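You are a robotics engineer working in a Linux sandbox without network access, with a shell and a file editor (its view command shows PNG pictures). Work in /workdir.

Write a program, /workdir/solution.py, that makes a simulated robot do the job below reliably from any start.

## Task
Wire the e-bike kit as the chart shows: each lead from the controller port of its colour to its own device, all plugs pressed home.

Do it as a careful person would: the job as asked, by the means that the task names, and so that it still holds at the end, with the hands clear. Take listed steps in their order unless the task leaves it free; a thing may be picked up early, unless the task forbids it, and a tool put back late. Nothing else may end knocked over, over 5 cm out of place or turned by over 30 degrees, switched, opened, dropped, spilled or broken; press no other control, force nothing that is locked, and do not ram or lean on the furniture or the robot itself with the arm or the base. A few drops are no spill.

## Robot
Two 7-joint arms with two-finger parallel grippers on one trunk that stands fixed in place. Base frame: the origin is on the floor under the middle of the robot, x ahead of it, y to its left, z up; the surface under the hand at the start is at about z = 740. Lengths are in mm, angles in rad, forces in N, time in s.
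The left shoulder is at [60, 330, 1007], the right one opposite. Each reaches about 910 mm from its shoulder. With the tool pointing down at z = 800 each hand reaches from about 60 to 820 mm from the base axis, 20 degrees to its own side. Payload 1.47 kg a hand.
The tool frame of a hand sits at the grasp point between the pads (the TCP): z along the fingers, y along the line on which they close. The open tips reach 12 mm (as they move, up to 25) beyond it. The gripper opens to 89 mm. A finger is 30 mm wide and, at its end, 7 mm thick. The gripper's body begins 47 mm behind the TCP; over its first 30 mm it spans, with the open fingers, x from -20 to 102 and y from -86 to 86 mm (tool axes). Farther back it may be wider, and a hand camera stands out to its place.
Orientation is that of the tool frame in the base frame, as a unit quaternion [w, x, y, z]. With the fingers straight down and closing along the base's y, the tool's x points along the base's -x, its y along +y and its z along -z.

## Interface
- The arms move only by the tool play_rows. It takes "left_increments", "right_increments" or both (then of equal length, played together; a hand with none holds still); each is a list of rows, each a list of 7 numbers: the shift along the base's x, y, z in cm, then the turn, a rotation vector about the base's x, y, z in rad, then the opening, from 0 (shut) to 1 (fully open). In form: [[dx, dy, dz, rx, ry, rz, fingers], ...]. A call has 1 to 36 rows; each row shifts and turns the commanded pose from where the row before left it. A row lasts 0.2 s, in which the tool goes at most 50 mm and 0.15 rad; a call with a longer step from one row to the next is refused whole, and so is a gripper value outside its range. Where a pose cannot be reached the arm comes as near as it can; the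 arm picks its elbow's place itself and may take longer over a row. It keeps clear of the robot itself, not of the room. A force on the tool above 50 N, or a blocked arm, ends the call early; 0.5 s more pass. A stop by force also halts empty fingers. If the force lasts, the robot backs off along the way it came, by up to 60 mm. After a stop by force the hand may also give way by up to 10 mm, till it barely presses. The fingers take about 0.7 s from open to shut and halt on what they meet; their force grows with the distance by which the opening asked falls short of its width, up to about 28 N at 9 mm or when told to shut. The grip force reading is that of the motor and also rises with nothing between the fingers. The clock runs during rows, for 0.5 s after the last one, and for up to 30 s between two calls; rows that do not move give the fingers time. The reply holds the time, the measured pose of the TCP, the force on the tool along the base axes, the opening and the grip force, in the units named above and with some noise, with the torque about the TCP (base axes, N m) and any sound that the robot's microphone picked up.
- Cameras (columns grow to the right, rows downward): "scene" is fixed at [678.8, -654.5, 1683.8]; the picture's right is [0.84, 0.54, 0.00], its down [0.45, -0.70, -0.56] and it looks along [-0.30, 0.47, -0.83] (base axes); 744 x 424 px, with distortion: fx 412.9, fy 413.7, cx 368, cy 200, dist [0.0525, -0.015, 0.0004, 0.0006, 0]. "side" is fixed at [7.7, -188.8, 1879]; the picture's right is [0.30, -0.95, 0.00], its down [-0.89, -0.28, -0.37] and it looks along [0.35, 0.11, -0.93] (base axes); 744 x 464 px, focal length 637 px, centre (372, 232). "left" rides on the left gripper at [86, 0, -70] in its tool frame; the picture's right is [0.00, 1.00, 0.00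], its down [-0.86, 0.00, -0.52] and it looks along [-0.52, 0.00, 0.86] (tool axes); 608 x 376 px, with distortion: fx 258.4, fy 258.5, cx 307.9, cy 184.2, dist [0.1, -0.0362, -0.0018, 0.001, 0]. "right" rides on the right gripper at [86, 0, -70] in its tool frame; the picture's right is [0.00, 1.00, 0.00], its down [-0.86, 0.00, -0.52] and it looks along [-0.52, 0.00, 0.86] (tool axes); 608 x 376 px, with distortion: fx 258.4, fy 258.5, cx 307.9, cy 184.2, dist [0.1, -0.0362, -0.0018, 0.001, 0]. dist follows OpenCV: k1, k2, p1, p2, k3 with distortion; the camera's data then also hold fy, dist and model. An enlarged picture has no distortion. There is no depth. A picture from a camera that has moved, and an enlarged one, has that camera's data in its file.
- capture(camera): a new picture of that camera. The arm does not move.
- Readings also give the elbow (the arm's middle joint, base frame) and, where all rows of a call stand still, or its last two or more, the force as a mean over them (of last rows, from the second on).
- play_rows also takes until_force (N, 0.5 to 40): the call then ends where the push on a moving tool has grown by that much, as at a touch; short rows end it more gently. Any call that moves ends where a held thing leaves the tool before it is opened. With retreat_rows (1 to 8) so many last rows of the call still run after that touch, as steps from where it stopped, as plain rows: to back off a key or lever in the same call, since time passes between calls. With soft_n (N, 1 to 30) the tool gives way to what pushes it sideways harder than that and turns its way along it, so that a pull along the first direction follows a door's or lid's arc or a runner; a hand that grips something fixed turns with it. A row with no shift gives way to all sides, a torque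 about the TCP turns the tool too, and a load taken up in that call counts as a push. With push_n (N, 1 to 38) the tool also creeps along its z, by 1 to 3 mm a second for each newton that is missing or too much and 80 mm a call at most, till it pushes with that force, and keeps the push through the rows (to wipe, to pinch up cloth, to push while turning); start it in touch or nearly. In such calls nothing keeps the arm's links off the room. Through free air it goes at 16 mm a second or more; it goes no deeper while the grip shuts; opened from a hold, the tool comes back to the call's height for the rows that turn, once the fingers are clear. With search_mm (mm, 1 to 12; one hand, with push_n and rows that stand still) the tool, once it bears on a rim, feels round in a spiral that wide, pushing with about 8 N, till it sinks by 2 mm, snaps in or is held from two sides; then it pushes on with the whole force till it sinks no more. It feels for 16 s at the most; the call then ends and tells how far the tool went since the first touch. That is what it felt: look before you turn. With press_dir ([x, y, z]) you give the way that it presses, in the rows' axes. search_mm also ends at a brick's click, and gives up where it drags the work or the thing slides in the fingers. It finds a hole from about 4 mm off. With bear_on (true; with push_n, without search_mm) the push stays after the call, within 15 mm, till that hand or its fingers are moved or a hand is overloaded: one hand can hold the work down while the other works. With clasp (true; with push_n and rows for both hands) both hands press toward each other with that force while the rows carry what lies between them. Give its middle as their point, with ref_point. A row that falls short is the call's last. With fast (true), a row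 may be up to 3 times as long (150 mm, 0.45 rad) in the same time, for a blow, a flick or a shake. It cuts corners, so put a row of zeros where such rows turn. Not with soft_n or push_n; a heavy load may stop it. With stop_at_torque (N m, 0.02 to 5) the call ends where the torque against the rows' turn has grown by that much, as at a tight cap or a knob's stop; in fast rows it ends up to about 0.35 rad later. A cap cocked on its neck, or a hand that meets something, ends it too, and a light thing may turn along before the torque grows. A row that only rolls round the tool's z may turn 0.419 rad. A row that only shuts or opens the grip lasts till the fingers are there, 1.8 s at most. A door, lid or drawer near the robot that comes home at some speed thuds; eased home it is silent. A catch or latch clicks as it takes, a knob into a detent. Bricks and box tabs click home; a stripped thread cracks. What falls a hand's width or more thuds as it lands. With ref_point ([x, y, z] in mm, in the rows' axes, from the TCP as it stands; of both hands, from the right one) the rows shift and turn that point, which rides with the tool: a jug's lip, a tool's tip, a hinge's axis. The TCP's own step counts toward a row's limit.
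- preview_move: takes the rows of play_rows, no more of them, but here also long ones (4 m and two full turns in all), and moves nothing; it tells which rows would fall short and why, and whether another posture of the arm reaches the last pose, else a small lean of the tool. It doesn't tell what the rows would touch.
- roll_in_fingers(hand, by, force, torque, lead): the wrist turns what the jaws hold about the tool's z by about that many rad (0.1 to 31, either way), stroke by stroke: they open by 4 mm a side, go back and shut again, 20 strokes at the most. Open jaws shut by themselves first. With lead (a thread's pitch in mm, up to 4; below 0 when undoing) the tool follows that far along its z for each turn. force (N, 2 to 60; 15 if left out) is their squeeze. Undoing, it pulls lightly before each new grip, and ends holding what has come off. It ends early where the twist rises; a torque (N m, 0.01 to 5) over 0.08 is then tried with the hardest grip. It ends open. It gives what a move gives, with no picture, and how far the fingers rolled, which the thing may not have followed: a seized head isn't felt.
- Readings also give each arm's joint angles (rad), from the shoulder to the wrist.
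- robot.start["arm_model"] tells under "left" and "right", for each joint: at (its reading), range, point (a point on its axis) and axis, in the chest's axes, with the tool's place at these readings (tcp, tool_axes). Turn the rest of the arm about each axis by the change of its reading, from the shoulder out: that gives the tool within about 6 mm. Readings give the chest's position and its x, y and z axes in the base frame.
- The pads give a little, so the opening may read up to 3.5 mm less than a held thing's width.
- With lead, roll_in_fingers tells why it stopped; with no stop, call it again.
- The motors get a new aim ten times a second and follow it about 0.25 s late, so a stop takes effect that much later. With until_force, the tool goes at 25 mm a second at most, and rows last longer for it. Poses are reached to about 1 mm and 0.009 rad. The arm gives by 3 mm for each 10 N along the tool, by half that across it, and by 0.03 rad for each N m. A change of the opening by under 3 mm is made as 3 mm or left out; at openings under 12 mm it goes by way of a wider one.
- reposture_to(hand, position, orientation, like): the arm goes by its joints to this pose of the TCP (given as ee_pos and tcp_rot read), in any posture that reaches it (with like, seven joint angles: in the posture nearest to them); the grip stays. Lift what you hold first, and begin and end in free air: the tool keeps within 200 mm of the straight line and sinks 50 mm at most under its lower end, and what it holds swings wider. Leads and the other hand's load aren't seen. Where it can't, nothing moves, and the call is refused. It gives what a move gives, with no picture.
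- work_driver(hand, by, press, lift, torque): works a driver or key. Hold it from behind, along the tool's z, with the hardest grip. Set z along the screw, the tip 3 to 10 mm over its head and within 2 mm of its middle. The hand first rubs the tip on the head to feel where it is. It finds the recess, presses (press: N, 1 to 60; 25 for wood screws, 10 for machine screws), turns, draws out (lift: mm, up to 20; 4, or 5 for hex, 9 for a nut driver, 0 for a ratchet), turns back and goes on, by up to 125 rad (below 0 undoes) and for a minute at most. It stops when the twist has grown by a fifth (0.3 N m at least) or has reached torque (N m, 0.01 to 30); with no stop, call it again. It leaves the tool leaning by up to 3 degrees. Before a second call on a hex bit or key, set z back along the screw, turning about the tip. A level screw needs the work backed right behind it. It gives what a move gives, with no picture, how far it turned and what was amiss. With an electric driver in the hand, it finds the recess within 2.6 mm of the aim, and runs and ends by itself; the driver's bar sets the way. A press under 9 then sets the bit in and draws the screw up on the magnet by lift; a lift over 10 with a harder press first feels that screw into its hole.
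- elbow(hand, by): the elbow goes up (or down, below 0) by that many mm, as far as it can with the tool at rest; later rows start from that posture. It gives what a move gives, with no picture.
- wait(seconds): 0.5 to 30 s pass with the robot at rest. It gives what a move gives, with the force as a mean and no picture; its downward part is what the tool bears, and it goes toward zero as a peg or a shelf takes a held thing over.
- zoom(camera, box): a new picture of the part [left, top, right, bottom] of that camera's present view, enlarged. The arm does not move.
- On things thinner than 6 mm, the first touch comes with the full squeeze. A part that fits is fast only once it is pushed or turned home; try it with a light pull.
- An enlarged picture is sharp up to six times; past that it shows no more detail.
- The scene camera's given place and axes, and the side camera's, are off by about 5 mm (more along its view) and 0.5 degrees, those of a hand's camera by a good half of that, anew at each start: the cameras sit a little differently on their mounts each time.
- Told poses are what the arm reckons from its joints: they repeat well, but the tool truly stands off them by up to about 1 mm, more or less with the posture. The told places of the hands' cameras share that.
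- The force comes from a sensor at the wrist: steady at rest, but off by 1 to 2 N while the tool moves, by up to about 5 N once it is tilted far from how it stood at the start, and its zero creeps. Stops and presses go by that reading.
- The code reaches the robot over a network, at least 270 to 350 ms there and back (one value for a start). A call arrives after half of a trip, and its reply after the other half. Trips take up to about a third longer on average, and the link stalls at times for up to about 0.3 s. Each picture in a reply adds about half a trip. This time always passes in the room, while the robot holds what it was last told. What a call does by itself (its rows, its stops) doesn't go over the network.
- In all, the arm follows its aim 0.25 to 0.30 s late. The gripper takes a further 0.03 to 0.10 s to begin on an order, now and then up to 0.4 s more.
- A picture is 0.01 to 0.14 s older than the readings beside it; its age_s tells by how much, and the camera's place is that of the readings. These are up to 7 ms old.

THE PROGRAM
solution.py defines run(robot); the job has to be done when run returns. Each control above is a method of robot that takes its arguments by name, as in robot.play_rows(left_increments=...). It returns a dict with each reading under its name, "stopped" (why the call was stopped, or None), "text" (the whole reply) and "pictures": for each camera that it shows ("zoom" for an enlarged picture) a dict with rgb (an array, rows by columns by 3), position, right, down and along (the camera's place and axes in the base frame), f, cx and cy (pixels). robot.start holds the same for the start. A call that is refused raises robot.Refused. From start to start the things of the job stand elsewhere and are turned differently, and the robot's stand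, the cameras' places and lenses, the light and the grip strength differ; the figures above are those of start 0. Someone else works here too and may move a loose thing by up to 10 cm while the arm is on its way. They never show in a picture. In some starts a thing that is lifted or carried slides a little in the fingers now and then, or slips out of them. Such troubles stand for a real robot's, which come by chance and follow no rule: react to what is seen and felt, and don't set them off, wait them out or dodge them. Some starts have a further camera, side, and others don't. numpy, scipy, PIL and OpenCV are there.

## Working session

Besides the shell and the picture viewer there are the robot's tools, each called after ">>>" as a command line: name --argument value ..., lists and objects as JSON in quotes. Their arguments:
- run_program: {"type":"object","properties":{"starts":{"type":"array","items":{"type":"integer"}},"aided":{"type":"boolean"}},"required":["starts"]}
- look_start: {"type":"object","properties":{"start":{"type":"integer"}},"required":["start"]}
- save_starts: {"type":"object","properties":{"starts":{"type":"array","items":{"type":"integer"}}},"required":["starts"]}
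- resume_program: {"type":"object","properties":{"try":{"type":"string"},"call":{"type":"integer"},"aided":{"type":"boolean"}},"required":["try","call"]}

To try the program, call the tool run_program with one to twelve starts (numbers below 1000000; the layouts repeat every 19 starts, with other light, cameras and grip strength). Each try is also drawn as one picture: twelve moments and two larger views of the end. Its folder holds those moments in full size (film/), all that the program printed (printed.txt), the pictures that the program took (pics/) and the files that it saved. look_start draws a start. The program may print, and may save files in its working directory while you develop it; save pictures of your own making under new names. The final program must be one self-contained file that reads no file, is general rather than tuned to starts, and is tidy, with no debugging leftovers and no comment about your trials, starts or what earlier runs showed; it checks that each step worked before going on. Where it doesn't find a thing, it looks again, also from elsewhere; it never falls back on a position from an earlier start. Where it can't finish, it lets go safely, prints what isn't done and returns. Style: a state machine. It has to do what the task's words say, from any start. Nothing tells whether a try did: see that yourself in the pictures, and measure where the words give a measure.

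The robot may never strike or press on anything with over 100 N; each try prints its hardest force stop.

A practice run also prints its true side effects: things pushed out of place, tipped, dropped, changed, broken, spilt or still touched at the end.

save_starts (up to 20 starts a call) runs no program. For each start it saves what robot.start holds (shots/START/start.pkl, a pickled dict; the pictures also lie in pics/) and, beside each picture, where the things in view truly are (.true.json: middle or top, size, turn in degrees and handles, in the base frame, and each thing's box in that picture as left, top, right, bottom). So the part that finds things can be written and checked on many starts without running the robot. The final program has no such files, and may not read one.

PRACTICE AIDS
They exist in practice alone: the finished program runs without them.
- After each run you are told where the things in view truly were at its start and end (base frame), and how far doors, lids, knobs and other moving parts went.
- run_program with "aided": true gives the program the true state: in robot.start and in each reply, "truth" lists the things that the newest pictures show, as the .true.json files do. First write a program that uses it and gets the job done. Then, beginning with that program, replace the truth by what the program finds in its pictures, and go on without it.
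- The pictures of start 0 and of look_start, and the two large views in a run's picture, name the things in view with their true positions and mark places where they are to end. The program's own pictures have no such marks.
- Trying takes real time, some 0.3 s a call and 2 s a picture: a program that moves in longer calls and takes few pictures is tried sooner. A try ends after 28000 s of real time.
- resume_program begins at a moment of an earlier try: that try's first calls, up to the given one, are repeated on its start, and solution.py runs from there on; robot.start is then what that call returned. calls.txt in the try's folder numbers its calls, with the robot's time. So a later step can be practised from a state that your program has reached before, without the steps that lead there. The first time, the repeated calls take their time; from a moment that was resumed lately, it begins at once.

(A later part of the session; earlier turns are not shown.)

```bash
cd /workdir; cat dev/p6_job.py
```

```text
# ---------------------------------------------------------------- the job
MOST_ROUNDS = 60
# The usual places of a camera for looking over the table, and further ones: along the board, height, tilt.
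LOOKOUTS = [[(280.0, 385.0, 0.03), (-280.0, 385.0, 0.03)],
            [(0.0, 385.0, 0.03), (440.0, 300.0, 0.2), (-440.0, 300.0, 0.2)]]
ROOMY_Z = TABLE_Z + 300.0
CLOSE_LOOK_BOX = [158, 50, 458, 236]
# Where the plug is tried next, aside and above, when its pin has met the face beside the hole.
PUSH_OFFSETS = [(0.0, 0.0), (0.0, 3.0), (0.0, -3.0), (3.0, 0.0), (-3.0, 0.0), (0.0, 6.0), (0.0, -6.0)]


class State(Enum):
    FIND_BOARD = auto()
    SURVEY = auto()
    LOOK = auto()
    CHOOSE = auto()
    AIM = auto()
    TAKE = auto()
    CARRY = auto()
    PUSH = auto()
    LAY_DOWN = auto()
    LET_GO = auto()
    PRESS_AGAIN = auto()
    INSPECT = auto()
    DRAW_OUT = auto()
    FINISH = auto()
    END = auto()


class Job:
    def __init__(self, robot):
        self.arms = Arms(robot)
        self.board = None
        self.planner = None
        self.grasp = None
        self.held = None  # the middle of the held plug in the tool frame
        self.pressed_again = set()
        self.rounds = 0
        self.fruitless_looks = 0

    def run(self):
        state = State.FIND_BOARD
        while state is not State.END:
            try:
                state = getattr(self, state.name.lower())()
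            except self.arms.robot.Refused as refusal:
                print(f"Refused in {state.name}: {refusal}")
                state = State.END if state is State.FINISH else State.FINISH

    # ------------------------------------------------------------ getting about
    def park(self, hand):
        y = SIDE[hand] * 480.0
        if self.board:
            y = np.clip(SIDE[hand] * 540.0, self.board.y - 600.0, self.board.y + 600.0)
        pose = Pose(np.array([330.0, y, TABLE_Z + 260.0]), 0.0)
        return self.arms.miss(hand, pose) < 12.0 or self.arms.travel(hand, pose, WIDE_OPEN)

    def go(self, hand, pose, opening=WIDE_OPEN):
        """Brings an empty hand to a pose over the table, with the other one out of its way."""
        self.park(HANDS[1 - HANDS.index(hand)])
        return self.arms.travel(hand, pose, opening)

    def view_from(self, pose, hand=None):
        """A picture from this pose, with the hand that takes it most easily; None if none gets there."""
        hands = [hand] if hand else sorted(HANDS, key=lambda h: np.linalg.norm(pose.place - self.arms.shoulder[h]))
        for hand in hands:
            if self.arms.strain(hand, pose) <= 1.0 and self.go(hand, pose):
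                if pose.place[2] > ROOMY_Z:
                    self.arms.unwind(hand)
                return self.arms.look(hand)
        return None

    def facing(self, hand, target, out, up):
        """The pose whose camera looks at a place on the kit from the front, as squarely as the wrist allows."""
        middle = self.arms.bearing(hand, target)
        yaw = middle + np.clip(wrap(np.pi - middle), -2.55, 2.55)
        return Pose(target + (out - CAMERA_PLACE[0]) * heading(yaw) + (up + CAMERA_PLACE[2]) * UP, yaw)

    def lookout(self, u, up, tilt=0.0):
        """The pose whose camera looks back over the table from above the ports' faces."""
        pose = Pose(self.board.point(u, 14.0, up), self.board.yaw, -tilt * heading(self.board.yaw + np.pi / 2))
        return pose.shifted(-pose.axes() @ CAMERA_PLACE)

    # ------------------------------------------------------------ the states
    def find_board(self):
        pictures = self.arms.robot.start["pictures"]
        for camera in sorted(pictures, key=lambda name: name not in HANDS):
            self.board = self.board or find_controller(View(pictures[camera]))
        for x, y in product((550.0, 700.0), (0.0, -300.0, 300.0)):
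            if self.board is None:
                hand = "left" if y > 0.0 else "right"
                view = self.view_from(self.facing(hand, np.array([x, y, TABLE_Z]), 290.0, 360.0), hand)
                self.board = view and find_controller(view)
        return State.SURVEY if self.board else State.FINISH

    def survey(self):
        """Measures the ports with each hand's own camera, after finding how that camera sits on its mount."""
        arms, views = self.arms, {}
        for hand in HANDS:
            fronts = [self.view_from(self.facing(hand, self.board.point(u, 0.0, PORT_HEIGHT), 150.0, 200.0), hand)
                      for u in (0.0, SIDE[hand] * 260.0)]
            pictures = [view.picture for view in fronts if view]
            for u in SIDE[hand] * np.array([250.0, 130.0, 370.0]):
                over_table = Pose(self.board.point(u, 150.0, SAFE_Z - TABLE_Z), self.board.yaw + SIDE[hand] * np.pi / 2)
                view = self.view_from(over_table, hand)
                mount = view and calibrate(pictures + [view.picture])
                if mount is not None:
                    arms.mount[hand] = mount
                    break
            views[hand] = [View(picture, arms.mount[hand]) for picture in pictures]
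        self.board = fit_board(views["left"] + views["right"], self.board)
        if self.board is None:
            self.rounds += 1
            return State.FIND_BOARD if self.rounds < 3 else State.FINISH
        self.planner = Planner(arms, {hand: fit_board(views[hand], self.board) or self.board for hand in HANDS})
        return State.LOOK

    def look(self):
        """Finds the loose plugs; looks from more places when one is missing or nothing could be done last time."""
        planner, maps = self.planner, []
        if "pop" in " ".join(self.arms.sounds):
            return State.INSPECT
        if len(planner.seated) == len(PORTS):
            return State.INSPECT if self.pressed_again == planner.seated else State.PRESS_AGAIN
        self.rounds += 1
        if self.rounds > MOST_ROUNDS:
            return State.FINISH
        last_u = self.board.local(self.grasp.spot)[0] if self.grasp else 0.0
        for lookouts in LOOKOUTS:
            for u, *stance in sorted(lookouts, key=lambda lookout: abs(lookout[0] - last_u)):
                view = self.view_from(self.lookout(u, *stance))
                if view:
                    maps.append(TableMap(view, self.board, WIDE_OPEN, (u - 400.0, u + 400.0), (-80.0, TABLE_DEPTH)))
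            if planner.take_stock(Overview(maps)) and not self.fruitless_looks:
                break
        return State.CHOOSE

    def choose(self):
        arms, planner = self.arms, self.planner
        for grasp in planner.next_grasps():
            if grasp.sits_in:
                self.grasp, self.fruitless_looks = grasp, 0
                return State.DRAW_OUT
            pose = arms.fitted(grasp.hand, grasp.pose())
            if grasp.port:
                way = planner.carry_way(grasp, pose, (grasp.plug.place - pose.place) @ pose.axes())
            else:
                way = planner.laying_poses(grasp)[:1]
            self.park(HANDS[1 - HANDS.index(grasp.hand)])
            if way and arms.reaches(grasp.hand, [pose.at_height(SAFE_Z), pose] + way):
                self.grasp, self.fruitless_looks = grasp, 0
                return State.AIM
        self.fruitless_looks += 1
        return State.LOOK if self.fruitless_looks < 3 else State.INSPECT

    def aim(self):
        """Looks closely from above the grasp and corrects it; the lead may have been moved meanwhile."""
        arms, grasp = self.arms, self.grasp
        if not self.go(grasp.hand, grasp.pose().at_height(SAFE_Z), grasp.opening):
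            return self.failed()
        board = self.planner.boards[grasp.hand]
        u, d, _ = board.local(grasp.spot)
        close = TableMap(arms.look(grasp.hand, CLOSE_LOOK_BOX), board, grasp.opening, (u - 70.0, u + 70.0),
                         (d - 70.0, d + 70.0), 0.7, grasp.spot[2] - TABLE_Z)
        if grasp.on_cable:
            around = patch(grasp.spot, grasp.yaw, (-6.0, 6.1), (-14.0, 14.1))
            weight = close.own(grasp.plug.colour, around) ** 2
            if weight.sum() < 4.0:
                return self.failed()
            across = heading(grasp.yaw + np.pi / 2)
            grasp = replace(grasp, spot=grasp.spot + across * (weight @ (around - grasp.spot) @ across) / weight.sum())
        else:
            seen = [p for p in close.plugs(grasp.plug.colour) if np.linalg.norm(p.place - grasp.plug.place) < 25.0]
            plug = max(seen, key=lambda p: p.likeness, default=None)
            if plug is None or plug.covered or abs(wrap(plug.yaw - grasp.plug.yaw)) > 0.8:
                return self.failed()
            grasp = grasp.for_plug(plug)
        if self.planner.clearance(grasp.pose(), grasp.opening) < 1.5:
            return self.failed()
        self.grasp = grasp
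        return State.TAKE

    def take(self):
        """Feels for the table with the fingers about the lead, then shuts them."""
        arms, grasp, hand = self.arms, self.grasp, self.grasp.hand
        pose = arms.fitted(hand, grasp.pose())
        if not (arms.move(hand, pose.at_height(SAFE_Z)) and arms.move(hand, pose.shifted(18.0 * UP), until_force=6.0)):
            return self.failed()
        if arms.move(hand, pose.shifted(5.0 * UP), step=4.0, until_force=3.0):
            arms.move(hand, pose.shifted(-5.0 * UP), step=1.0, until_force=3.0)
        arms.move(hand, arms.pose(hand).shifted(FLOAT * UP))
        raised = lowest_point(arms.pose(hand), grasp.opening) - FLOAT
        if raised > (2.0 if grasp.on_cable else 6.0 - 24.0 * abs(grasp.roll)):
            return self.failed()
        low, high = (1.5, 6.5) if grasp.on_cable else (12.0, 15.6)
        width = arms.grip(hand, 0.0)
        if not grasp.on_cable and high < width < 20.0 and raised < 2.0:
            arms.grip(hand, grasp.opening)
            arms.move(hand, arms.pose(hand).shifted(3.3 * UP))
            width = arms.grip(hand, 0.0)
        if not low < width < high:
            return self.failed()
        self.planner.caught.pop(grasp.plug.colour, None)
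        pose = arms.pose(hand)
        self.held = (grasp.plug.place - pose.place) @ pose.axes() * [1.0, 0.0, 1.0]
        firm = self.held[2] < TIP_BEYOND_TCP - 1.0
        return State.CARRY if grasp.port and firm else State.LAY_DOWN

    def holding(self):
        return self.arms.width(self.grasp.hand) > (1.5 if self.grasp.on_cable else 11.0)

    def carry(self):
        arms, grasp = self.arms, self.grasp
        way = self.planner.carry_way(grasp, arms.pose(grasp.hand), self.held)
        arrived = arms.move(grasp.hand, *way, until_force=6.0)
        if not self.holding():
            return self.failed()
        if not arrived:
            self.planner.caught[grasp.plug.colour] = grasp.spot
        return State.PUSH if arrived else State.LAY_DOWN

    def push(self):
        """Pushes the plug straight at its port, a little aside each time that it meets the face."""
        arms, planner, hand, port = self.arms, self.planner, self.grasp.hand, self.grasp.port
        for aside, above in PUSH_OFFSETS:
            before = planner.seat_pose(hand, port, self.held, LINE_UP, aside, above)
            if not arms.move(hand, before, step=5.0, until_force=8.0):
                break
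            latched, slid = self.press_home(hand)
            if latched:
                planner.seated.add(port)
                self.pressed_again.clear()
                return State.LET_GO
            arms.move(hand, before, step=5.0)
            if not self.holding():
                return self.failed()
            if slid:
                break
        planner.setbacks[self.grasp.plug.colour] += 2
        return State.LAY_DOWN

    def press_home(self, hand, latched=False):
        """Presses the held plug in by small steps, giving way to what pushes it aside, as that would jam the pin.
        The push rises slowly in the hole and fast on the face.  Tells whether the plug has latched, and
        whether the hand went so far that the plug must otherwise have slid in the fingers."""
        arms, inward = self.arms, heading(self.planner.boards[hand].yaw)
        heard, unloaded, start = len(arms.sounds), arms.force(hand), arms.pose(hand).place
        aim, step, pushes, depths = start, 4.0 * inward, [0.0], [0.0]
        for _ in range(24):
            went = arms.nudge(hand, step)
            latched = latched or "snap" in " ".join(arms.sounds[heard:])
            place, force = arms.pose(hand).place, arms.force(hand) - unloaded
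            aim, push = aim + step if went else place, -force @ inward
            pushes.append(max(push, pushes[-1]))
            depths.append((place - start) @ inward)
            entered = depths[-1] - np.interp(2.5, pushes, depths) > 2.2
            enough = 15.0 if latched else 28.0 if entered else 11.0
            if not went or push > enough or depths[-1] > LINE_UP - PLUG_FACE + 8.0:
                break
            step = 2.0 * inward + 0.25 * (force + push * inward) + 0.5 * (push > 2.0) * UP
        arms.nudge(hand, place - aim + inward)
        return latched or "snap" in " ".join(arms.sounds[heard:]), depths[-1] > LINE_UP - PLUG_FACE

    def lay_down(self):
        """Lays what the hand holds on a free part of the table, or nearer by if the lead is caught on the way."""
        arms, grasp, hand = self.arms, self.grasp, self.grasp.hand
        self.planner.setbacks[grasp.plug.colour] += 1
        here = arms.pose(hand)
        lifted, clear = self.planner.lift_way(here, 40.0 if grasp.on_cable else CARRY_HEIGHT)
        if not grasp.on_cable:
            place = np.append((here.place + here.axes() @ self.held)[:2], TABLE_Z + PLUG_RADIUS)
            plug = replace(grasp.plug, place=place, yaw=here.yaw + grasp.plug.yaw - grasp.yaw)
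            grasp = replace(grasp, yaw=here.yaw).for_plug(plug)
        for pose in self.planner.laying_poses(grasp):
            way = [lifted, clear, pose.at_height(lifted.place[2])]
            if arms.reaches(hand, way + [pose]):
                if not arms.move(hand, *way, until_force=5.0):
                    caught = arms.pose(hand)
                    share = min(1.0, 25.0 / max(np.linalg.norm(caught.place - clear.place), 1.0))
                    arms.move(hand, caught.towards(clear, share), until_force=5.0)
                break
        pose = arms.pose(hand)
        down = pose.shifted((FLOAT + 1.0 - lowest_point(pose, grasp.opening)) * UP)
        if self.planner.clearance(down, grasp.opening) > 1.5:
            arms.move(hand, down, step=4.0, until_force=4.0)
        if grasp.plug.colour in self.planner.caught:
            self.planner.caught[grasp.plug.colour] = down.place
        return State.LET_GO

    def failed(self):
        self.planner.failures.append((2.0, self.grasp.spot))
        self.planner.setbacks[self.grasp.plug.colour] += 1
        return State.LET_GO

    def let_go(self):
        arms, hand = self.arms, self.grasp.hand
        arms.grip(hand, max(self.grasp.opening, 22.0))
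        if arms.pose(hand).place[2] < SAFE_Z - 5.0:
            arms.move(hand, arms.pose(hand).at_height(SAFE_Z))
        return State.LOOK

    def take_seated(self):
        """Shuts the fingers on a plug that sits in its port; tells whether they hold it."""
        arms, grasp, hand = self.arms, self.grasp, self.grasp.hand
        self.held = USUAL_HOLD
        pose = self.planner.seat_pose(hand, grasp.sits_in, self.held, PLUG_FACE + 1.0)
        if not (self.go(hand, pose.at_height(SAFE_Z), grasp.opening) and arms.move(hand, pose, until_force=6.0)):
            return False
        arms.grip(hand, 0.0)
        return self.holding()

    def press_again(self):
        """Presses the next plug of the row home once more: a tug on a lead draws its plug back without a sound."""
        port = min(self.planner.seated - self.pressed_again, key=PORTS.get)
        self.pressed_again.add(port)
        self.grasp = self.planner.seated_grasp(port, back_in=True)
        if self.take_seated():
            self.press_home(self.grasp.hand, latched=True)
        return State.LET_GO

    def inspect(self):
        """Looks at the seated plugs from close above; those that are out or stand off their ports are done anew."""
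        planner, board, standing_off = self.planner, self.board, []
        self.arms.sounds.clear()
        for middle in (290.0, 0.0, -290.0):
            ports = [port for port in planner.seated if abs(PORTS[port] - middle) < 145.0]
            view = ports and self.view_from(self.lookout(middle, 235.0, 0.15))
            if not view:
                continue
            strip = TableMap(view, board, WIDE_OPEN, (middle - 170.0, middle + 170.0), (-5.0, 110.0), 0.7, PORT_HEIGHT)
            plugs = [strip.fit_plug(LEAD_OF[port], board.seat(port), board.yaw) for port in ports]
            us, ds, _ = board.local([plug.place for plug in plugs])
            flush = np.clip(np.median(ds), PLUG_FACE - 3.0, PLUG_FACE - 0.5)
            for port, plug, u, d in zip(ports, plugs, us, ds):
                if plug.likeness < 0.45 or abs(u - PORTS[port]) > 6.0 or d > flush + PIN_LENGTH:
                    planner.seated.remove(port)
                    self.fruitless_looks = 0
                elif d > flush + 3.0 and planner.setbacks[plug.colour] < MOST_SETBACKS:
                    standing_off.append(port)
        if standing_off:
            self.grasp = planner.seated_grasp(standing_off[0], back_in=True)
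            return State.DRAW_OUT
        return State.FINISH if len(planner.seated) == len(PORTS) or self.fruitless_looks >= 3 else State.LOOK

    def draw_out(self):
        """Draws a plug out of its port: one that is not quite home, or one whose lead is stuck at its other end."""
        arms, planner, grasp, hand = self.arms, self.planner, self.grasp, self.grasp.hand
        planner.setbacks[grasp.plug.colour] += 3
        if not self.take_seated():
            return State.LET_GO
        planner.seated.remove(grasp.sits_in)
        planner.caught.pop(grasp.plug.colour, None)
        planner.loose.setdefault(grasp.plug.colour, []).append(grasp.plug)
        arms.move(hand, planner.seat_pose(hand, grasp.sits_in, self.held, LINE_UP), step=3.0)
        arms.sounds.clear()
        return State.PUSH if grasp.port else State.LAY_DOWN

    def finish(self):
        for hand in HANDS:
            self.park(hand)
        seated = self.planner.seated if self.planner else set()
        missing = [port for port in PORTS if port not in seated]
        print("Not plugged in: " + ", ".join(missing) if missing else "All seven leads are wired.")
        return State.END


def run(robot):
    Job(robot).run()
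```

```bash
cd /workdir; cat dev/p5_plan.py
```

```text
# ---------------------------------------------------------------- planning
FLOAT = 0.7  # the gap kept between the fingertips and the table
GRIP_BEHIND = 6.0  # the pads' middle behind a plug's, so that its face stands clear of them
PITCH = {"battery": -0.16, "headlamp": -0.08}  # the hand leans back from these tall devices
USUAL_HOLD = np.array([GRIP_BEHIND, 0.0, TIP_BEYOND_TCP + FLOAT - PLUG_RADIUS])
CARRY_HEIGHT = 62.0
MOST_SETBACKS = 18
LEAD_SPAN = 363.0  # from plug to plug when a lead is dragged
PULL_BEHIND = 60.0  # a held plug drags its lead as if by this point behind it
STIFF_LENGTH = 60.0  # a plug that is so near to the fingers moves and turns with them
LANES = (100.0, 140.0, 180.0, 220.0)  # how far out from the ports a plug may be carried
SHIFT_COST = 3.0
LINE_UP = PLUG_FACE + PIN_LENGTH + 8.0  # a plug's middle out from its port's face before the push


@lru_cache(maxsize=None)
def hand_outline(opening):
    """Points on the outside of a hand, in its tool frame."""
    points = []
    for up in np.arange(0.0, 141.0, 4.0):
        deep = np.interp(up, [0, 4, 45, 50, 64, 72, 100], [11, 16, 16, 10, 10, 25, 32])
        wide = opening / 2 + np.interp(up, [0, 11, 12, 37, 45, 68, 80, 90], [7, 7, 14, 14, 16, 52, 52, 44])
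        points += [(x, y, up) for x in (-deep, 0.0, deep) for y in (-wide, 0.0, wide)]
    points += product((-56.0, -44.0), (-28.0, 0.0, 28.0), (103.0, 115.0, 140.0))
    points += product((70.0, 92.0, 114.0), (-25.0, 0.0, 25.0), (93.0, 105.0, 120.0))
    points += product((40.0, 55.0), (-12.0, 12.0), (112.0, 125.0))
    return np.array(points) * [1, 1, -1] + TIP_BEYOND_TCP * UP


def lowest_point(pose, opening):
    """The height over the table of the hand's lowest point."""
    return pose.place[2] + (hand_outline(opening) @ pose.axes()[2]).min() - TABLE_Z


def patch(place, yaw, along, across):
    """Points 2 mm apart over a rectangle on the table, given by its ranges along and across a heading."""
    grid = np.stack(np.meshgrid(np.arange(*along, 2.0), np.arange(*across, 2.0)), -1).reshape(-1, 2)
    return place + grid @ [heading(yaw), heading(yaw + np.pi / 2)]


@dataclass(frozen=True)
class Grasp:
    """A way to take a lead: by its plug, or by its cable so far from the plug."""
    hand: str
    plug: Plug
    on_cable: float
    spot: np.ndarray
    yaw: float
    opening: float
    roll: float = 0.0
    pitch: float = 0.0
    port: str = None  # where the plug goes; None if it is only to be laid elsewhere
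    lane: float = 85.0
    after: tuple = ()  # the leads that are to be wired before this one
    sits_in: str = None  # the port that the plug sits in now

    def pose(self):
        """The hand just off the table, with the spot between its pads."""
        lean = self.roll * heading(self.yaw) + self.pitch * heading(self.yaw + np.pi / 2)
        pose = Pose(self.spot, self.yaw, lean)
        corner = 10.0 * np.sign(self.pitch) if self.on_cable else 0.0
        bite = np.array([corner, 0.0, TIP_BEYOND_TCP - (self.spot[2] - TABLE_Z) + FLOAT])
        pose = pose.shifted(-pose.axes() @ bite)
        down = pose.axes()[:, 2]
        return pose.shifted(down * (FLOAT - lowest_point(pose, self.opening)) / down[2])

    def for_plug(self, plug):
        """The same grasp by the plug, where that is now seen."""
        yaw = plug.yaw if np.cos(self.yaw - plug.yaw) > 0.0 else plug.yaw + np.pi
        return replace(self, plug=plug, spot=plug.place - GRIP_BEHIND * heading(plug.yaw), yaw=yaw)


def buried(colours, u, d):
    """From 0 to 1, how far places on the table lie within the loop that one of these leads forms when wired."""
    worst = 0.0
    for colour in colours:
        ends = np.array([PORTS[colour], PORTS[CHART[colour]]])
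        half = np.ptp(ends) / 2
        bulge = np.sqrt(2 * (CABLE_LENGTH / np.pi) ** 2 - half ** 2) + PLUG_FACE + PLUG_TAIL + 8.0
        aside, out = abs(u - ends.mean()) / half, np.maximum(d, 1.0) / bulge
        size = (aside ** 2.5 + out ** 2.5) ** 0.4
        outside = (size - 1.0) * size ** 1.5 / np.hypot(aside ** 1.5 / half, out ** 1.5 / bulge)
        worst = np.maximum(worst, np.minimum(1.0, (40.0 - outside) / 20.0))
    return worst


@dataclass(frozen=True)
class End:
    """One end of a lead in many forecasts at once: flat places and yaws in the board's frame, and the cost of
    whatever hinders taking it as long as it stays where it is."""
    place: np.ndarray
    yaw: np.ndarray
    snag: np.ndarray = 0.0


class Forecast:
    """Roughly what moves of one lead cost, together with all that is left to do on it after them."""
    CELL = 4.0
    US, DS = np.arange(-720.0, 720.0, CELL), np.arange(-100.0, 360.0, CELL)

    def __init__(self, planner, colour, earlier):
        self.board, self.ports = planner.board, planner.open_ports(colour)
        self.seated = {colour, CHART[colour]}.difference(self.ports)
        self.shoulders = {hand: self.board.flat(planner.arms.shoulder[hand]) for hand in HANDS}
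        self.port_effort = {(hand, port): planner.port_effort(hand, port) for hand in HANDS for port in self.ports}
        u, d = np.meshgrid(self.US, self.DS)
        others = np.float32(planner.overview.others(colour, self.board.point(u, d, PLUG_RADIUS)) > 0.4)
        self.crowd = cv2.GaussianBlur(others, (0, 0), 10.0 / self.CELL)
        off_kit = np.hypot(np.maximum(abs(u) - KIT_END, 0.0), np.maximum(d, 0.0))
        site = np.maximum((90.0 - off_kit) / 10.0, 0.0) + np.maximum(np.maximum(d - 240.0, abs(u) - 620.0) / 12.0, 0.0)
        site += 6.0 * buried(earlier, u, d) + 6.0 * cv2.GaussianBlur(others, (0, 0), 16.0 / self.CELL)
        for weight, place in [(4.0, plug.place) for plug in planner.other_plugs(colour)] + planner.failures:
            site += weight * np.exp(-abs(1j * u - d - self.board.flat(place)) ** 2 / 30.0 ** 2)
        self.site = np.float32(site)

    def end(self, plug, snag=0.0):
        return End(np.atleast_1d(self.board.flat(plug.place)), np.atleast_1d(plug.yaw - self.board.yaw), snag)

    def at(self, costs, places):
        cells = [(-places.real - self.DS[0]) / self.CELL, (places.imag - self.US[0]) / self.CELL]
        return ndimage.map_coordinates(costs, cells, order=0, mode="nearest")

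    def hand_yaw(self, hand, place, yaw):
        middle = np.angle(place - self.shoulders[hand])
        return middle + wrap(yaw - middle)

    def strain(self, hand, place, hand_yaw):
        offset = place - self.shoulders[hand]
        return arm_strain(abs(offset), 130.0, hand_yaw - np.angle(offset))

    def taking(self, hand, end):
        strain = self.strain(hand, end.place, self.hand_yaw(hand, end.place, end.yaw))
        return 0.5 * strain + 12.0 * np.maximum(strain - 0.75, 0.0) + self.at(self.site, end.place) + end.snag

    def drag(self, corners, end, leash):
        """An end that trails on a leash behind a point going by these corners: where it is left, how far the leash
        swings round, and the cost of its running into other leads and of the cable being pushed together."""
        place, span = end.place, corners[0] - end.place
        nearest = roomy = np.minimum(abs(span), 0.8 * leash)
        swing = swept = 0.0
        for (a, b), share in product(zip(corners, corners[1:]), np.linspace(0.0, 1.0, 15)[1:]):
            last, span = span, a + share * (b - a) - place + 1e-6
            slide = np.maximum(abs(span) - leash, 0.0)
            place, swing = place + slide * span / abs(span), swing + np.angle(span * np.conj(last))
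            swept, nearest = swept + slide * self.at(self.crowd, place), np.minimum(nearest, abs(span))
        moved = np.minimum(abs(place - end.place) / 60.0, 1.0)
        trailed = End(place, end.yaw + moved * wrap(np.angle(-span) - end.yaw), end.snag * (1.0 - moved))
        return trailed, swing, np.minimum(0.15 * swept, 3.0) + (roomy - nearest) / 20.0

    def kink(self, hand, end, seated, port):
        """The cost of a lead's second plug turning the wrong way round on its way to its port."""
        outward = np.angle(end.place - 1j * PORTS[seated]) % (2 * np.pi)
        unwound = outward + wrap(end.yaw - outward) - 2 * np.pi * (PORTS[port] < PORTS[seated])
        return 7.0 * (abs(unwound - self.hand_yaw(hand, end.place, end.yaw)) > 1.0)

    def second(self, end, seated, port):
        """The cost of wiring a lead's second plug, which may be shifted first."""
        costs = [(self.taking(hand, end) + self.port_effort[hand, port], self.kink(hand, end, seated, port))
                 for hand in HANDS]
        return np.min([np.minimum(cost, 4.0 + 0.5 * cost) + kink for cost, kink in costs], axis=0)

    def carrying(self, end, other, port):
        """By hand and lane, the cost of bringing a held end to a port and of wiring the other end after it."""
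        if other is None:
            return {(hand, Grasp.lane): self.port_effort[hand, port] + self.kink(hand, end, *self.seated, port)
                    for hand in HANDS}
        costs, pull = {}, end.place - PULL_BEHIND * np.exp(1j * end.yaw)
        for lane in LANES:
            corners = [pull] + [1j * PORTS[port] - out - PULL_BEHIND for out in (lane, LINE_UP)]
            trailed, swing, cost = self.drag(corners, other, LEAD_SPAN - PULL_BEHIND)
            cost = cost + abs(lane - 140.0) / 200.0 + self.second(trailed, port, *set(self.ports) - {port})
            for hand in HANDS:
                bend = wrap(end.yaw - np.angle(pull - other.place)) - self.hand_yaw(hand, end.place, end.yaw) - swing
                costs[hand, lane] = cost + self.port_effort[hand, port] + 5.0 * np.maximum(abs(bend) - 2.0, 0.0)
        return costs

    def wiring(self, one, other):
        """The cost of all that is left to do on a lead with these loose ends; other is None if that one is seated."""
        if other is None:
            return self.second(one, *self.seated, *self.ports)
        costs = []
        for end, trailing in ((one, other), (other, one)):
            taking = {hand: self.taking(hand, end) for hand in HANDS}
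            for port in self.ports:
                costs += [taking[hand] + cost for (hand, _), cost in self.carrying(end, trailing, port).items()]
        return np.min(np.broadcast_arrays(*costs), axis=0)

    def layings(self, grasp, end, other):
        """The grasp moved to the places where it had best lay the lead down, each with its cost."""
        spot, leash, stiff = self.board.flat(grasp.spot), LEAD_SPAN - grasp.on_cable, grasp.on_cable < STIFF_LENGTH
        choices = np.arange(-240.0, 241.0, 30.0), np.arange(90.0, 266.0, 25.0), (0.0, 0.5, -0.5) if stiff else 0.0
        aside, out, bend = (grid.ravel() for grid in np.meshgrid(*choices))
        goal = 1j * (spot.imag + aside) - out
        far = other or End(1j * PORTS[min(self.seated)] - PLUG_FACE - PULL_BEHIND, 0.0)
        trailed, swing, cost = self.drag([spot, goal], far, leash if other else leash - PULL_BEHIND)
        if other is None:
            cost = np.where(abs(trailed.place - far.place) > 1.0, np.inf, 0.3 * cost)
        if stiff:
            turned = swing + bend - wrap(end.yaw - np.angle(spot - far.place))
            laid = End(goal + (end.place - spot) * np.exp(1j * turned), end.yaw + turned)
        else:
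            turned = bend
            laid, _, dragging = self.drag([spot, goal], end, abs(end.place - spot))
            cost = cost + dragging
        cable = goal + np.linspace(0.0, 1.0, 30)[:, None] * (trailed.place - goal)
        cost = cost + abs(goal - spot) / 200.0 + 0.3 * abs(turned) + abs(bend)
        cost += 10.0 * self.at(self.crowd, cable).mean(0)
        cost += 0.4 * self.at(self.site, laid.place) + 4.0 * (abs(laid.place - end.place) + 80.0 * abs(turned) < 45.0)
        strain = self.strain(grasp.hand, goal, self.hand_yaw(grasp.hand, spot, grasp.yaw - self.board.yaw) + turned)
        cost += np.where(strain < 0.9, 0.5 * strain, np.inf) + self.wiring(laid, other and trailed)
        spots = self.board.point(goal.imag, out, grasp.spot[2] - TABLE_Z)
        return [(cost[i], replace(grasp, spot=spots[i], yaw=grasp.yaw + turned[i]))
                for i in np.argsort(cost)[:8] if cost[i] < np.inf]


class Planner:
    """Chooses what to take next, how to take it and where to bring it."""

    def __init__(self, arms, boards):
        self.arms, self.boards, self.board = arms, boards, boards["right"]
        self.seated = set()
        self.loose = {}
        self.overview = None
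        self.layering = {}
        self.failures = []
        self.caught = {}  # for a lead that was held back when carried, where its plug was let go
        self.setbacks = dict.fromkeys(COLOURS, 0)

    def open_ports(self, colour):
        return [port for port in (colour, CHART[colour]) if port not in self.seated]

    def take_stock(self, overview):
        """Finds the loose plugs and which lead lies on which; tells whether every plug is accounted for."""
        self.overview, self.loose = overview, {}
        for colour in filter(self.open_ports, COLOURS):
            seated = [self.board.seat(port) for port in {colour, CHART[colour]} & self.seated]
            self.loose[colour] = overview.loose_plugs(colour, seated)
            for plug in self.loose[colour] if colour in self.caught else []:
                plug.covered |= np.linalg.norm((plug.place - self.caught[colour])[:2]) < 70.0
        self.layering = overview.layering(self.loose)
        return all(len(plugs) == len(self.open_ports(colour)) for colour, plugs in self.loose.items())

    def overlaid(self, colour):
        """From 0 to 1, how plainly another loose lead lies on this one."""
        return max((plainly for (lower, _), plainly in self.layering.items() if lower == colour), default=0.0)

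    def other_plugs(self, colour):
        return [plug for plugs in self.loose.values() for plug in plugs if plug.colour != colour]

    def partner(self, plug):
        """The lead's other plug, guessed if it is not seen; None once that is seated."""
        if len(self.open_ports(plug.colour)) < 2:
            return None
        if len(self.loose[plug.colour]) < 2:
            return Plug(plug.colour, plug.place - LEAD_SPAN * heading(plug.yaw), plug.yaw + np.pi, 0.0, covered=True)
        return max(self.loose[plug.colour], key=lambda other: np.linalg.norm(other.place - plug.place))

    def forecast(self, colour, after=()):
        return Forecast(self, colour, [lead for lead in COLOURS if lead in after or not self.open_ports(lead)])

    def ends(self, forecast, plug):
        """This plug and the lead's other one as the forecast takes them; None for one that is seated."""
        def snag(loose):
            return 0.0 if any(self.ways_to_port(loose, port) for port in forecast.ports) else 4.0

        return [loose and forecast.end(loose, snag(loose)) for loose in (plug, self.partner(plug))]

    def clearance(self, pose, opening):
        """How far the hand stays off the kit and its seated plugs."""
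        blocks = BLOCKS + [(PORTS[port] - PLUG_RADIUS, PORTS[port] + PLUG_RADIUS, 40.0, PORT_HEIGHT + PLUG_RADIUS)
                           for port in self.seated]
        right, left, out, top = np.array(blocks).T[..., None]
        u, d, h = self.board.local(pose.place + hand_outline(opening) @ pose.axes().T)
        return np.maximum(np.maximum(right - u, u - left), np.maximum(d - out, h - top)).min()

    def effort(self, grasp):
        """What a grasp costs for the arm and by the kit's nearness; infinite if it is not possible."""
        pose = grasp.pose()
        strain = max(self.arms.strain(grasp.hand, p) for p in (pose, pose.at_height(SAFE_Z)))
        if strain > 1.0:
            return np.inf
        clearance = self.clearance(pose, grasp.opening)
        if clearance < 3.0:
            return np.inf
        return 0.5 * strain + 2.0 / clearance + 3.0 * abs(grasp.roll) + abs(grasp.pitch) + 6.0 / grasp.opening

    def clutter(self, grasp):
        """What a grasp costs by the other leads under or between the fingers and by failures at the same spot."""
        wide = grasp.opening / 2 + 7.0

        def area(length, width):
            under = patch(grasp.spot, grasp.yaw, (-length, length + 0.1), (-width, width + 0.1))
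            return 4.0 * np.sum(self.overview.others(grasp.plug.colour, under) > 0.4)

        cost = area(18.0, wide + 2.0) / (40.0 if grasp.on_cable else 200.0)
        if grasp.on_cable and area(16.0, grasp.opening / 2) > 12.0:
            cost += 8.0
        for other in filter(None, self.other_plugs(grasp.plug.colour) + [self.partner(grasp.plug)]):
            body = other.place + np.linspace(-10.0, 12.0, 6)[:, None] * heading(other.yaw) - grasp.spot
            beyond = np.abs(body @ np.transpose([heading(grasp.yaw), heading(grasp.yaw + np.pi / 2)])) - [14.0, wide]
            gap = np.linalg.norm(np.maximum(beyond, 0.0), axis=1).min()
            cost += np.interp(gap, [3.0, 5.0, 9.0], [12.0, 2.0, 0.0])
        return cost + sum(weight for weight, spot in self.failures if np.linalg.norm((grasp.spot - spot)[:2]) < 15.0)

    def seat_pose(self, hand, port, held, out, aside=0.0, above=0.0):
        """The hand's pose with the plug that it holds at held (tool frame) in line with a port, so far out from it."""
        board = self.boards[hand]
        target = board.point(PORTS[port] + aside, out, PORT_HEIGHT + above)
        left = heading(board.yaw + np.pi / 2)
        outward = np.sign((board.port(port) - self.arms.shoulder[hand]) @ left)
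        for roll in np.arange(0.0, 0.31, 0.05):
            pose = Pose(target, board.yaw, outward * roll * heading(board.yaw) + PITCH.get(port, 0.0) * left)
            home = pose.shifted(board.port(port) - target - pose.axes() @ held)
            if self.arms.strain(hand, home) < 0.9:
                break
        return pose.shifted(-pose.axes() @ held)

    def port_effort(self, hand, port):
        pose = self.seat_pose(hand, port, USUAL_HOLD, PLUG_FACE)
        strain = self.arms.strain(hand, pose)
        return np.inf if strain > 1.0 else 0.5 * strain + 6.0 * abs(pose.lean @ heading(pose.yaw))

    def plug_grasps(self, plug, pitch, port=None, backwards=False):
        blank = Grasp("", plug, 0.0, plug.place, plug.yaw + np.pi * backwards, 0.0, pitch=pitch, port=port)
        shapes = [(26.0, 0.0), (21.0, 0.0), (21.0, 0.08), (21.0, -0.08), (20.0, 0.15), (20.0, -0.15)]
        return [replace(blank.for_plug(plug), hand=hand, opening=opening, roll=roll)
                for hand in HANDS for opening, roll in shapes if not plug.covered]

    def cable_grasps(self, plug):
        tail = plug.place - PLUG_TAIL * heading(plug.yaw)
        trail = follow_cable(self.overview, plug.colour, tail, plug.yaw + np.pi, 240.0)
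        grasps = []
        for i in range(2, len(trail) - 2):
            if None not in trail[i - 2:i + 3]:
                chord = trail[i - 2][0] - trail[i + 2][0]
                spot = np.append(trail[i][0][:2], TABLE_Z + CABLE_RADIUS)
                for hand, flip, skew, pitch in product(HANDS, (0.0, np.pi), (0.0, 0.35, -0.35), (0.0, 0.3, -0.3)):
                    grasp = Grasp(hand, plug, PLUG_TAIL + (i + 1) * CABLE_STEP, spot,
                                  np.arctan2(chord[1], chord[0]) + flip + skew, 20.0, pitch=pitch)
                    grasps.append((0.5 + 2.0 * abs(skew) + 2.0 * abs(pitch) + grasp.on_cable / 60.0, grasp))
        return grasps

    def ways_to_port(self, plug, port):
        """Grasps that can bring this plug straight into a port, with their costs."""
        hands = [hand for hand in HANDS if self.port_effort(hand, port) < np.inf]
        grasps = self.plug_grasps(plug, PITCH.get(port, 0.0), port)
        ways = [(self.effort(grasp), grasp) for grasp in grasps if grasp.hand in hands]
        ways = [(cost, self.clutter(grasp), grasp) for cost, grasp in ways if cost < np.inf]
        return [(cost + clutter, grasp) for cost, clutter, grasp in ways if clutter < 3.5]

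    def ways_to_wire(self, forecast, plug):
        ways, ends = [], self.ends(forecast, plug)
        for port in forecast.ports:
            onward = forecast.carrying(*ends, port)
            for own, grasp in self.ways_to_port(plug, port):
                cost, lane = min((cost[0], lane) for (hand, lane), cost in onward.items() if hand == grasp.hand)
                ways.append((own + cost, replace(grasp, lane=lane)))
        return ways

    def ways_to_shift(self, forecast, plug, after=()):
        """For each hand and each part of the lead, the best grasp that serves to lay it elsewhere, with its cost."""
        ways = [(0.3 * back + 2.0 * abs(pitch), grasp) for back, pitch in product((False, True), (0.0, 0.15, -0.15))
                for grasp in self.plug_grasps(plug, pitch, None, back)]
        best = {}
        for cost, grasp in sorted(ways + self.cable_grasps(plug), key=first):
            pin_ahead = not grasp.on_cable and np.cos(grasp.yaw - plug.yaw) > 0.0
            kind = grasp.hand, np.ceil(grasp.on_cable / STIFF_LENGTH), pin_ahead
            to_beat = best.get(kind, [np.inf])[0]
            for part in (self.effort, self.clutter):
                cost = cost + part(grasp) if cost < to_beat else np.inf
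            if cost < to_beat:
                best[kind] = cost, replace(grasp, after=after)
        ends = self.ends(forecast, plug)
        return [(SHIFT_COST + cost + rest, grasp) for cost, grasp in best.values()
                for rest, _ in forecast.layings(grasp, *ends)[:1]]

    def seated_grasp(self, port, back_in):
        """The grasp on a seated plug that is to end in the same port again, or else on the table."""
        hand = min(HANDS, key=lambda h: self.port_effort(h, port))
        plug = Plug(LEAD_OF[port], self.board.seat(port), self.board.yaw, 1.0)
        return Grasp(hand, plug, 0.0, plug.place, plug.yaw, 22.0, pitch=PITCH.get(port, 0.0),
                     port=port if back_in else None, sits_in=port)

    def ways_on(self, colour):
        """All ways to get on with a lead, the best first."""
        forecast, plugs, setbacks = self.forecast(colour), self.loose[colour], self.setbacks[colour]
        ways = sorted((way for plug in plugs for way in self.ways_to_wire(forecast, plug)), key=first)[:6]
        if not ways or ways[0][0] > SHIFT_COST + 2.0:
            ways += [(cost + setbacks + 3.0 * self.overlaid(colour), grasp)
                     for plug in plugs for cost, grasp in self.ways_to_shift(forecast, plug)]
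        will_clear = self.overlaid(colour) > 0.5 or any(np.linalg.norm(plug.place - other.place) < 35.0
                                                        for plug in plugs for other in self.other_plugs(colour))
        ways += [(max(17.0 - setbacks, 12.0) + 10.0 * will_clear, self.seated_grasp(port, back_in=False))
                 for port in forecast.seated]
        return sorted(ways, key=first)

    def ways_to_clear(self, order):
        """Shifts that pay because the first lead of an order would bury a plug of a later one, the best first."""
        ways = []
        for rank, colour in enumerate(order):
            plugs, after = self.loose[colour], tuple(order[:rank])
            threatened = any(buried(order[:1], *self.board.local(plug.place)[:2]) > 0.5 for plug in plugs)
            if rank and threatened and self.setbacks[colour] < 3 and self.overlaid(colour) < 0.5:
                forecast = self.forecast(colour, after)
                staying = forecast.wiring(*self.ends(forecast, plugs[0]))[0]
                ways += [(cost - staying, grasp)
                         for plug in plugs for cost, grasp in self.ways_to_shift(forecast, plug, after)]
        return sorted((way for way in ways if way[0] < 0.0), key=first)

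    def orders(self):
        """For each lead the best order of work that begins with it, the best of them first.  An order is good when
        it takes leads from the top and buries few loose ones; a lead that is begun is finished before the next."""
        leads = list(self.loose)
        ranks = np.array(list(permutations(range(len(leads)))))
        cost = np.zeros(len(ranks))
        for (lower, upper), plainly in self.layering.items():
            cost += 4.0 * plainly * (ranks[:, leads.index(lower)] < ranks[:, leads.index(upper)])
        for i, colour in enumerate(leads):
            ends = [plug.place for plug in self.loose[colour]]
            between = np.linspace(ends[0], ends[-1], 7)[1:-1] if ends else []
            for weight, place in [(1.0, end) for end in ends] + [(0.2, place) for place in between]:
                under = [buried([lead], *self.board.local(place)[:2]) for lead in leads]
                cost += weight * ((ranks < ranks[:, [i]]) * under).max(1)
            begun, missing = len(self.open_ports(colour)) == 1, len(ends) < len(self.open_ports(colour))
            cost += (ranks[:, i] == 0) * (1.0 * missing - 6.0 * begun + 3.0 * (self.setbacks[colour] // 6))
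        best = {}
        for rank in ranks[np.argsort(cost)]:
            order = [leads[i] for i in np.argsort(rank)]
            best.setdefault(tuple(order[:1]), order)
        return [order for order in best.values() if order and self.setbacks[order[0]] < MOST_SETBACKS]

    def next_grasps(self):
        """Grasps worth trying, the best first; those that promise little come only after every lead's better ones."""
        poor = []
        for order in self.orders():
            ways = self.ways_on(order[0])
            good = [way for way in ways if way[0] < 18.0]
            poor += ways[len(good):]
            if good:
                yield from (grasp for _, grasp in self.ways_to_clear(order) + good)
        yield from (grasp for _, grasp in sorted(poor, key=first))

    def carry_way(self, grasp, pose, held):
        """From the table up, clear of the kit, along the front of it and down before the port."""
        high = CARRY_HEIGHT - PORT_HEIGHT
        way = [self.seat_pose(grasp.hand, grasp.port, held, out, above=above)
               for out, above in ((grasp.lane, high), (LINE_UP, high), (LINE_UP, 0.0))]
        return self.lift_way(pose, CARRY_HEIGHT - PLUG_RADIUS) + way

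    def lift_way(self, pose, height):
        """Straight up till the fingertips are so high, then out from the kit."""
        lifted = pose.at_height(TABLE_Z + TIP_BEYOND_TCP + height)
        return [lifted, lifted.shifted(-max(0.0, 95.0 - self.board.local(pose.place)[1]) * heading(self.board.yaw))]

    def laying_poses(self, grasp):
        """Hand poses at the table that would leave the lead fit to be wired, the best first."""
        forecast = self.forecast(grasp.plug.colour, grasp.after)
        layings = [laying for _, laying in forecast.layings(grasp, *self.ends(forecast, grasp.plug))]
        return [self.arms.fitted(grasp.hand, laying.pose()) for laying in layings if self.effort(laying) < np.inf]
```

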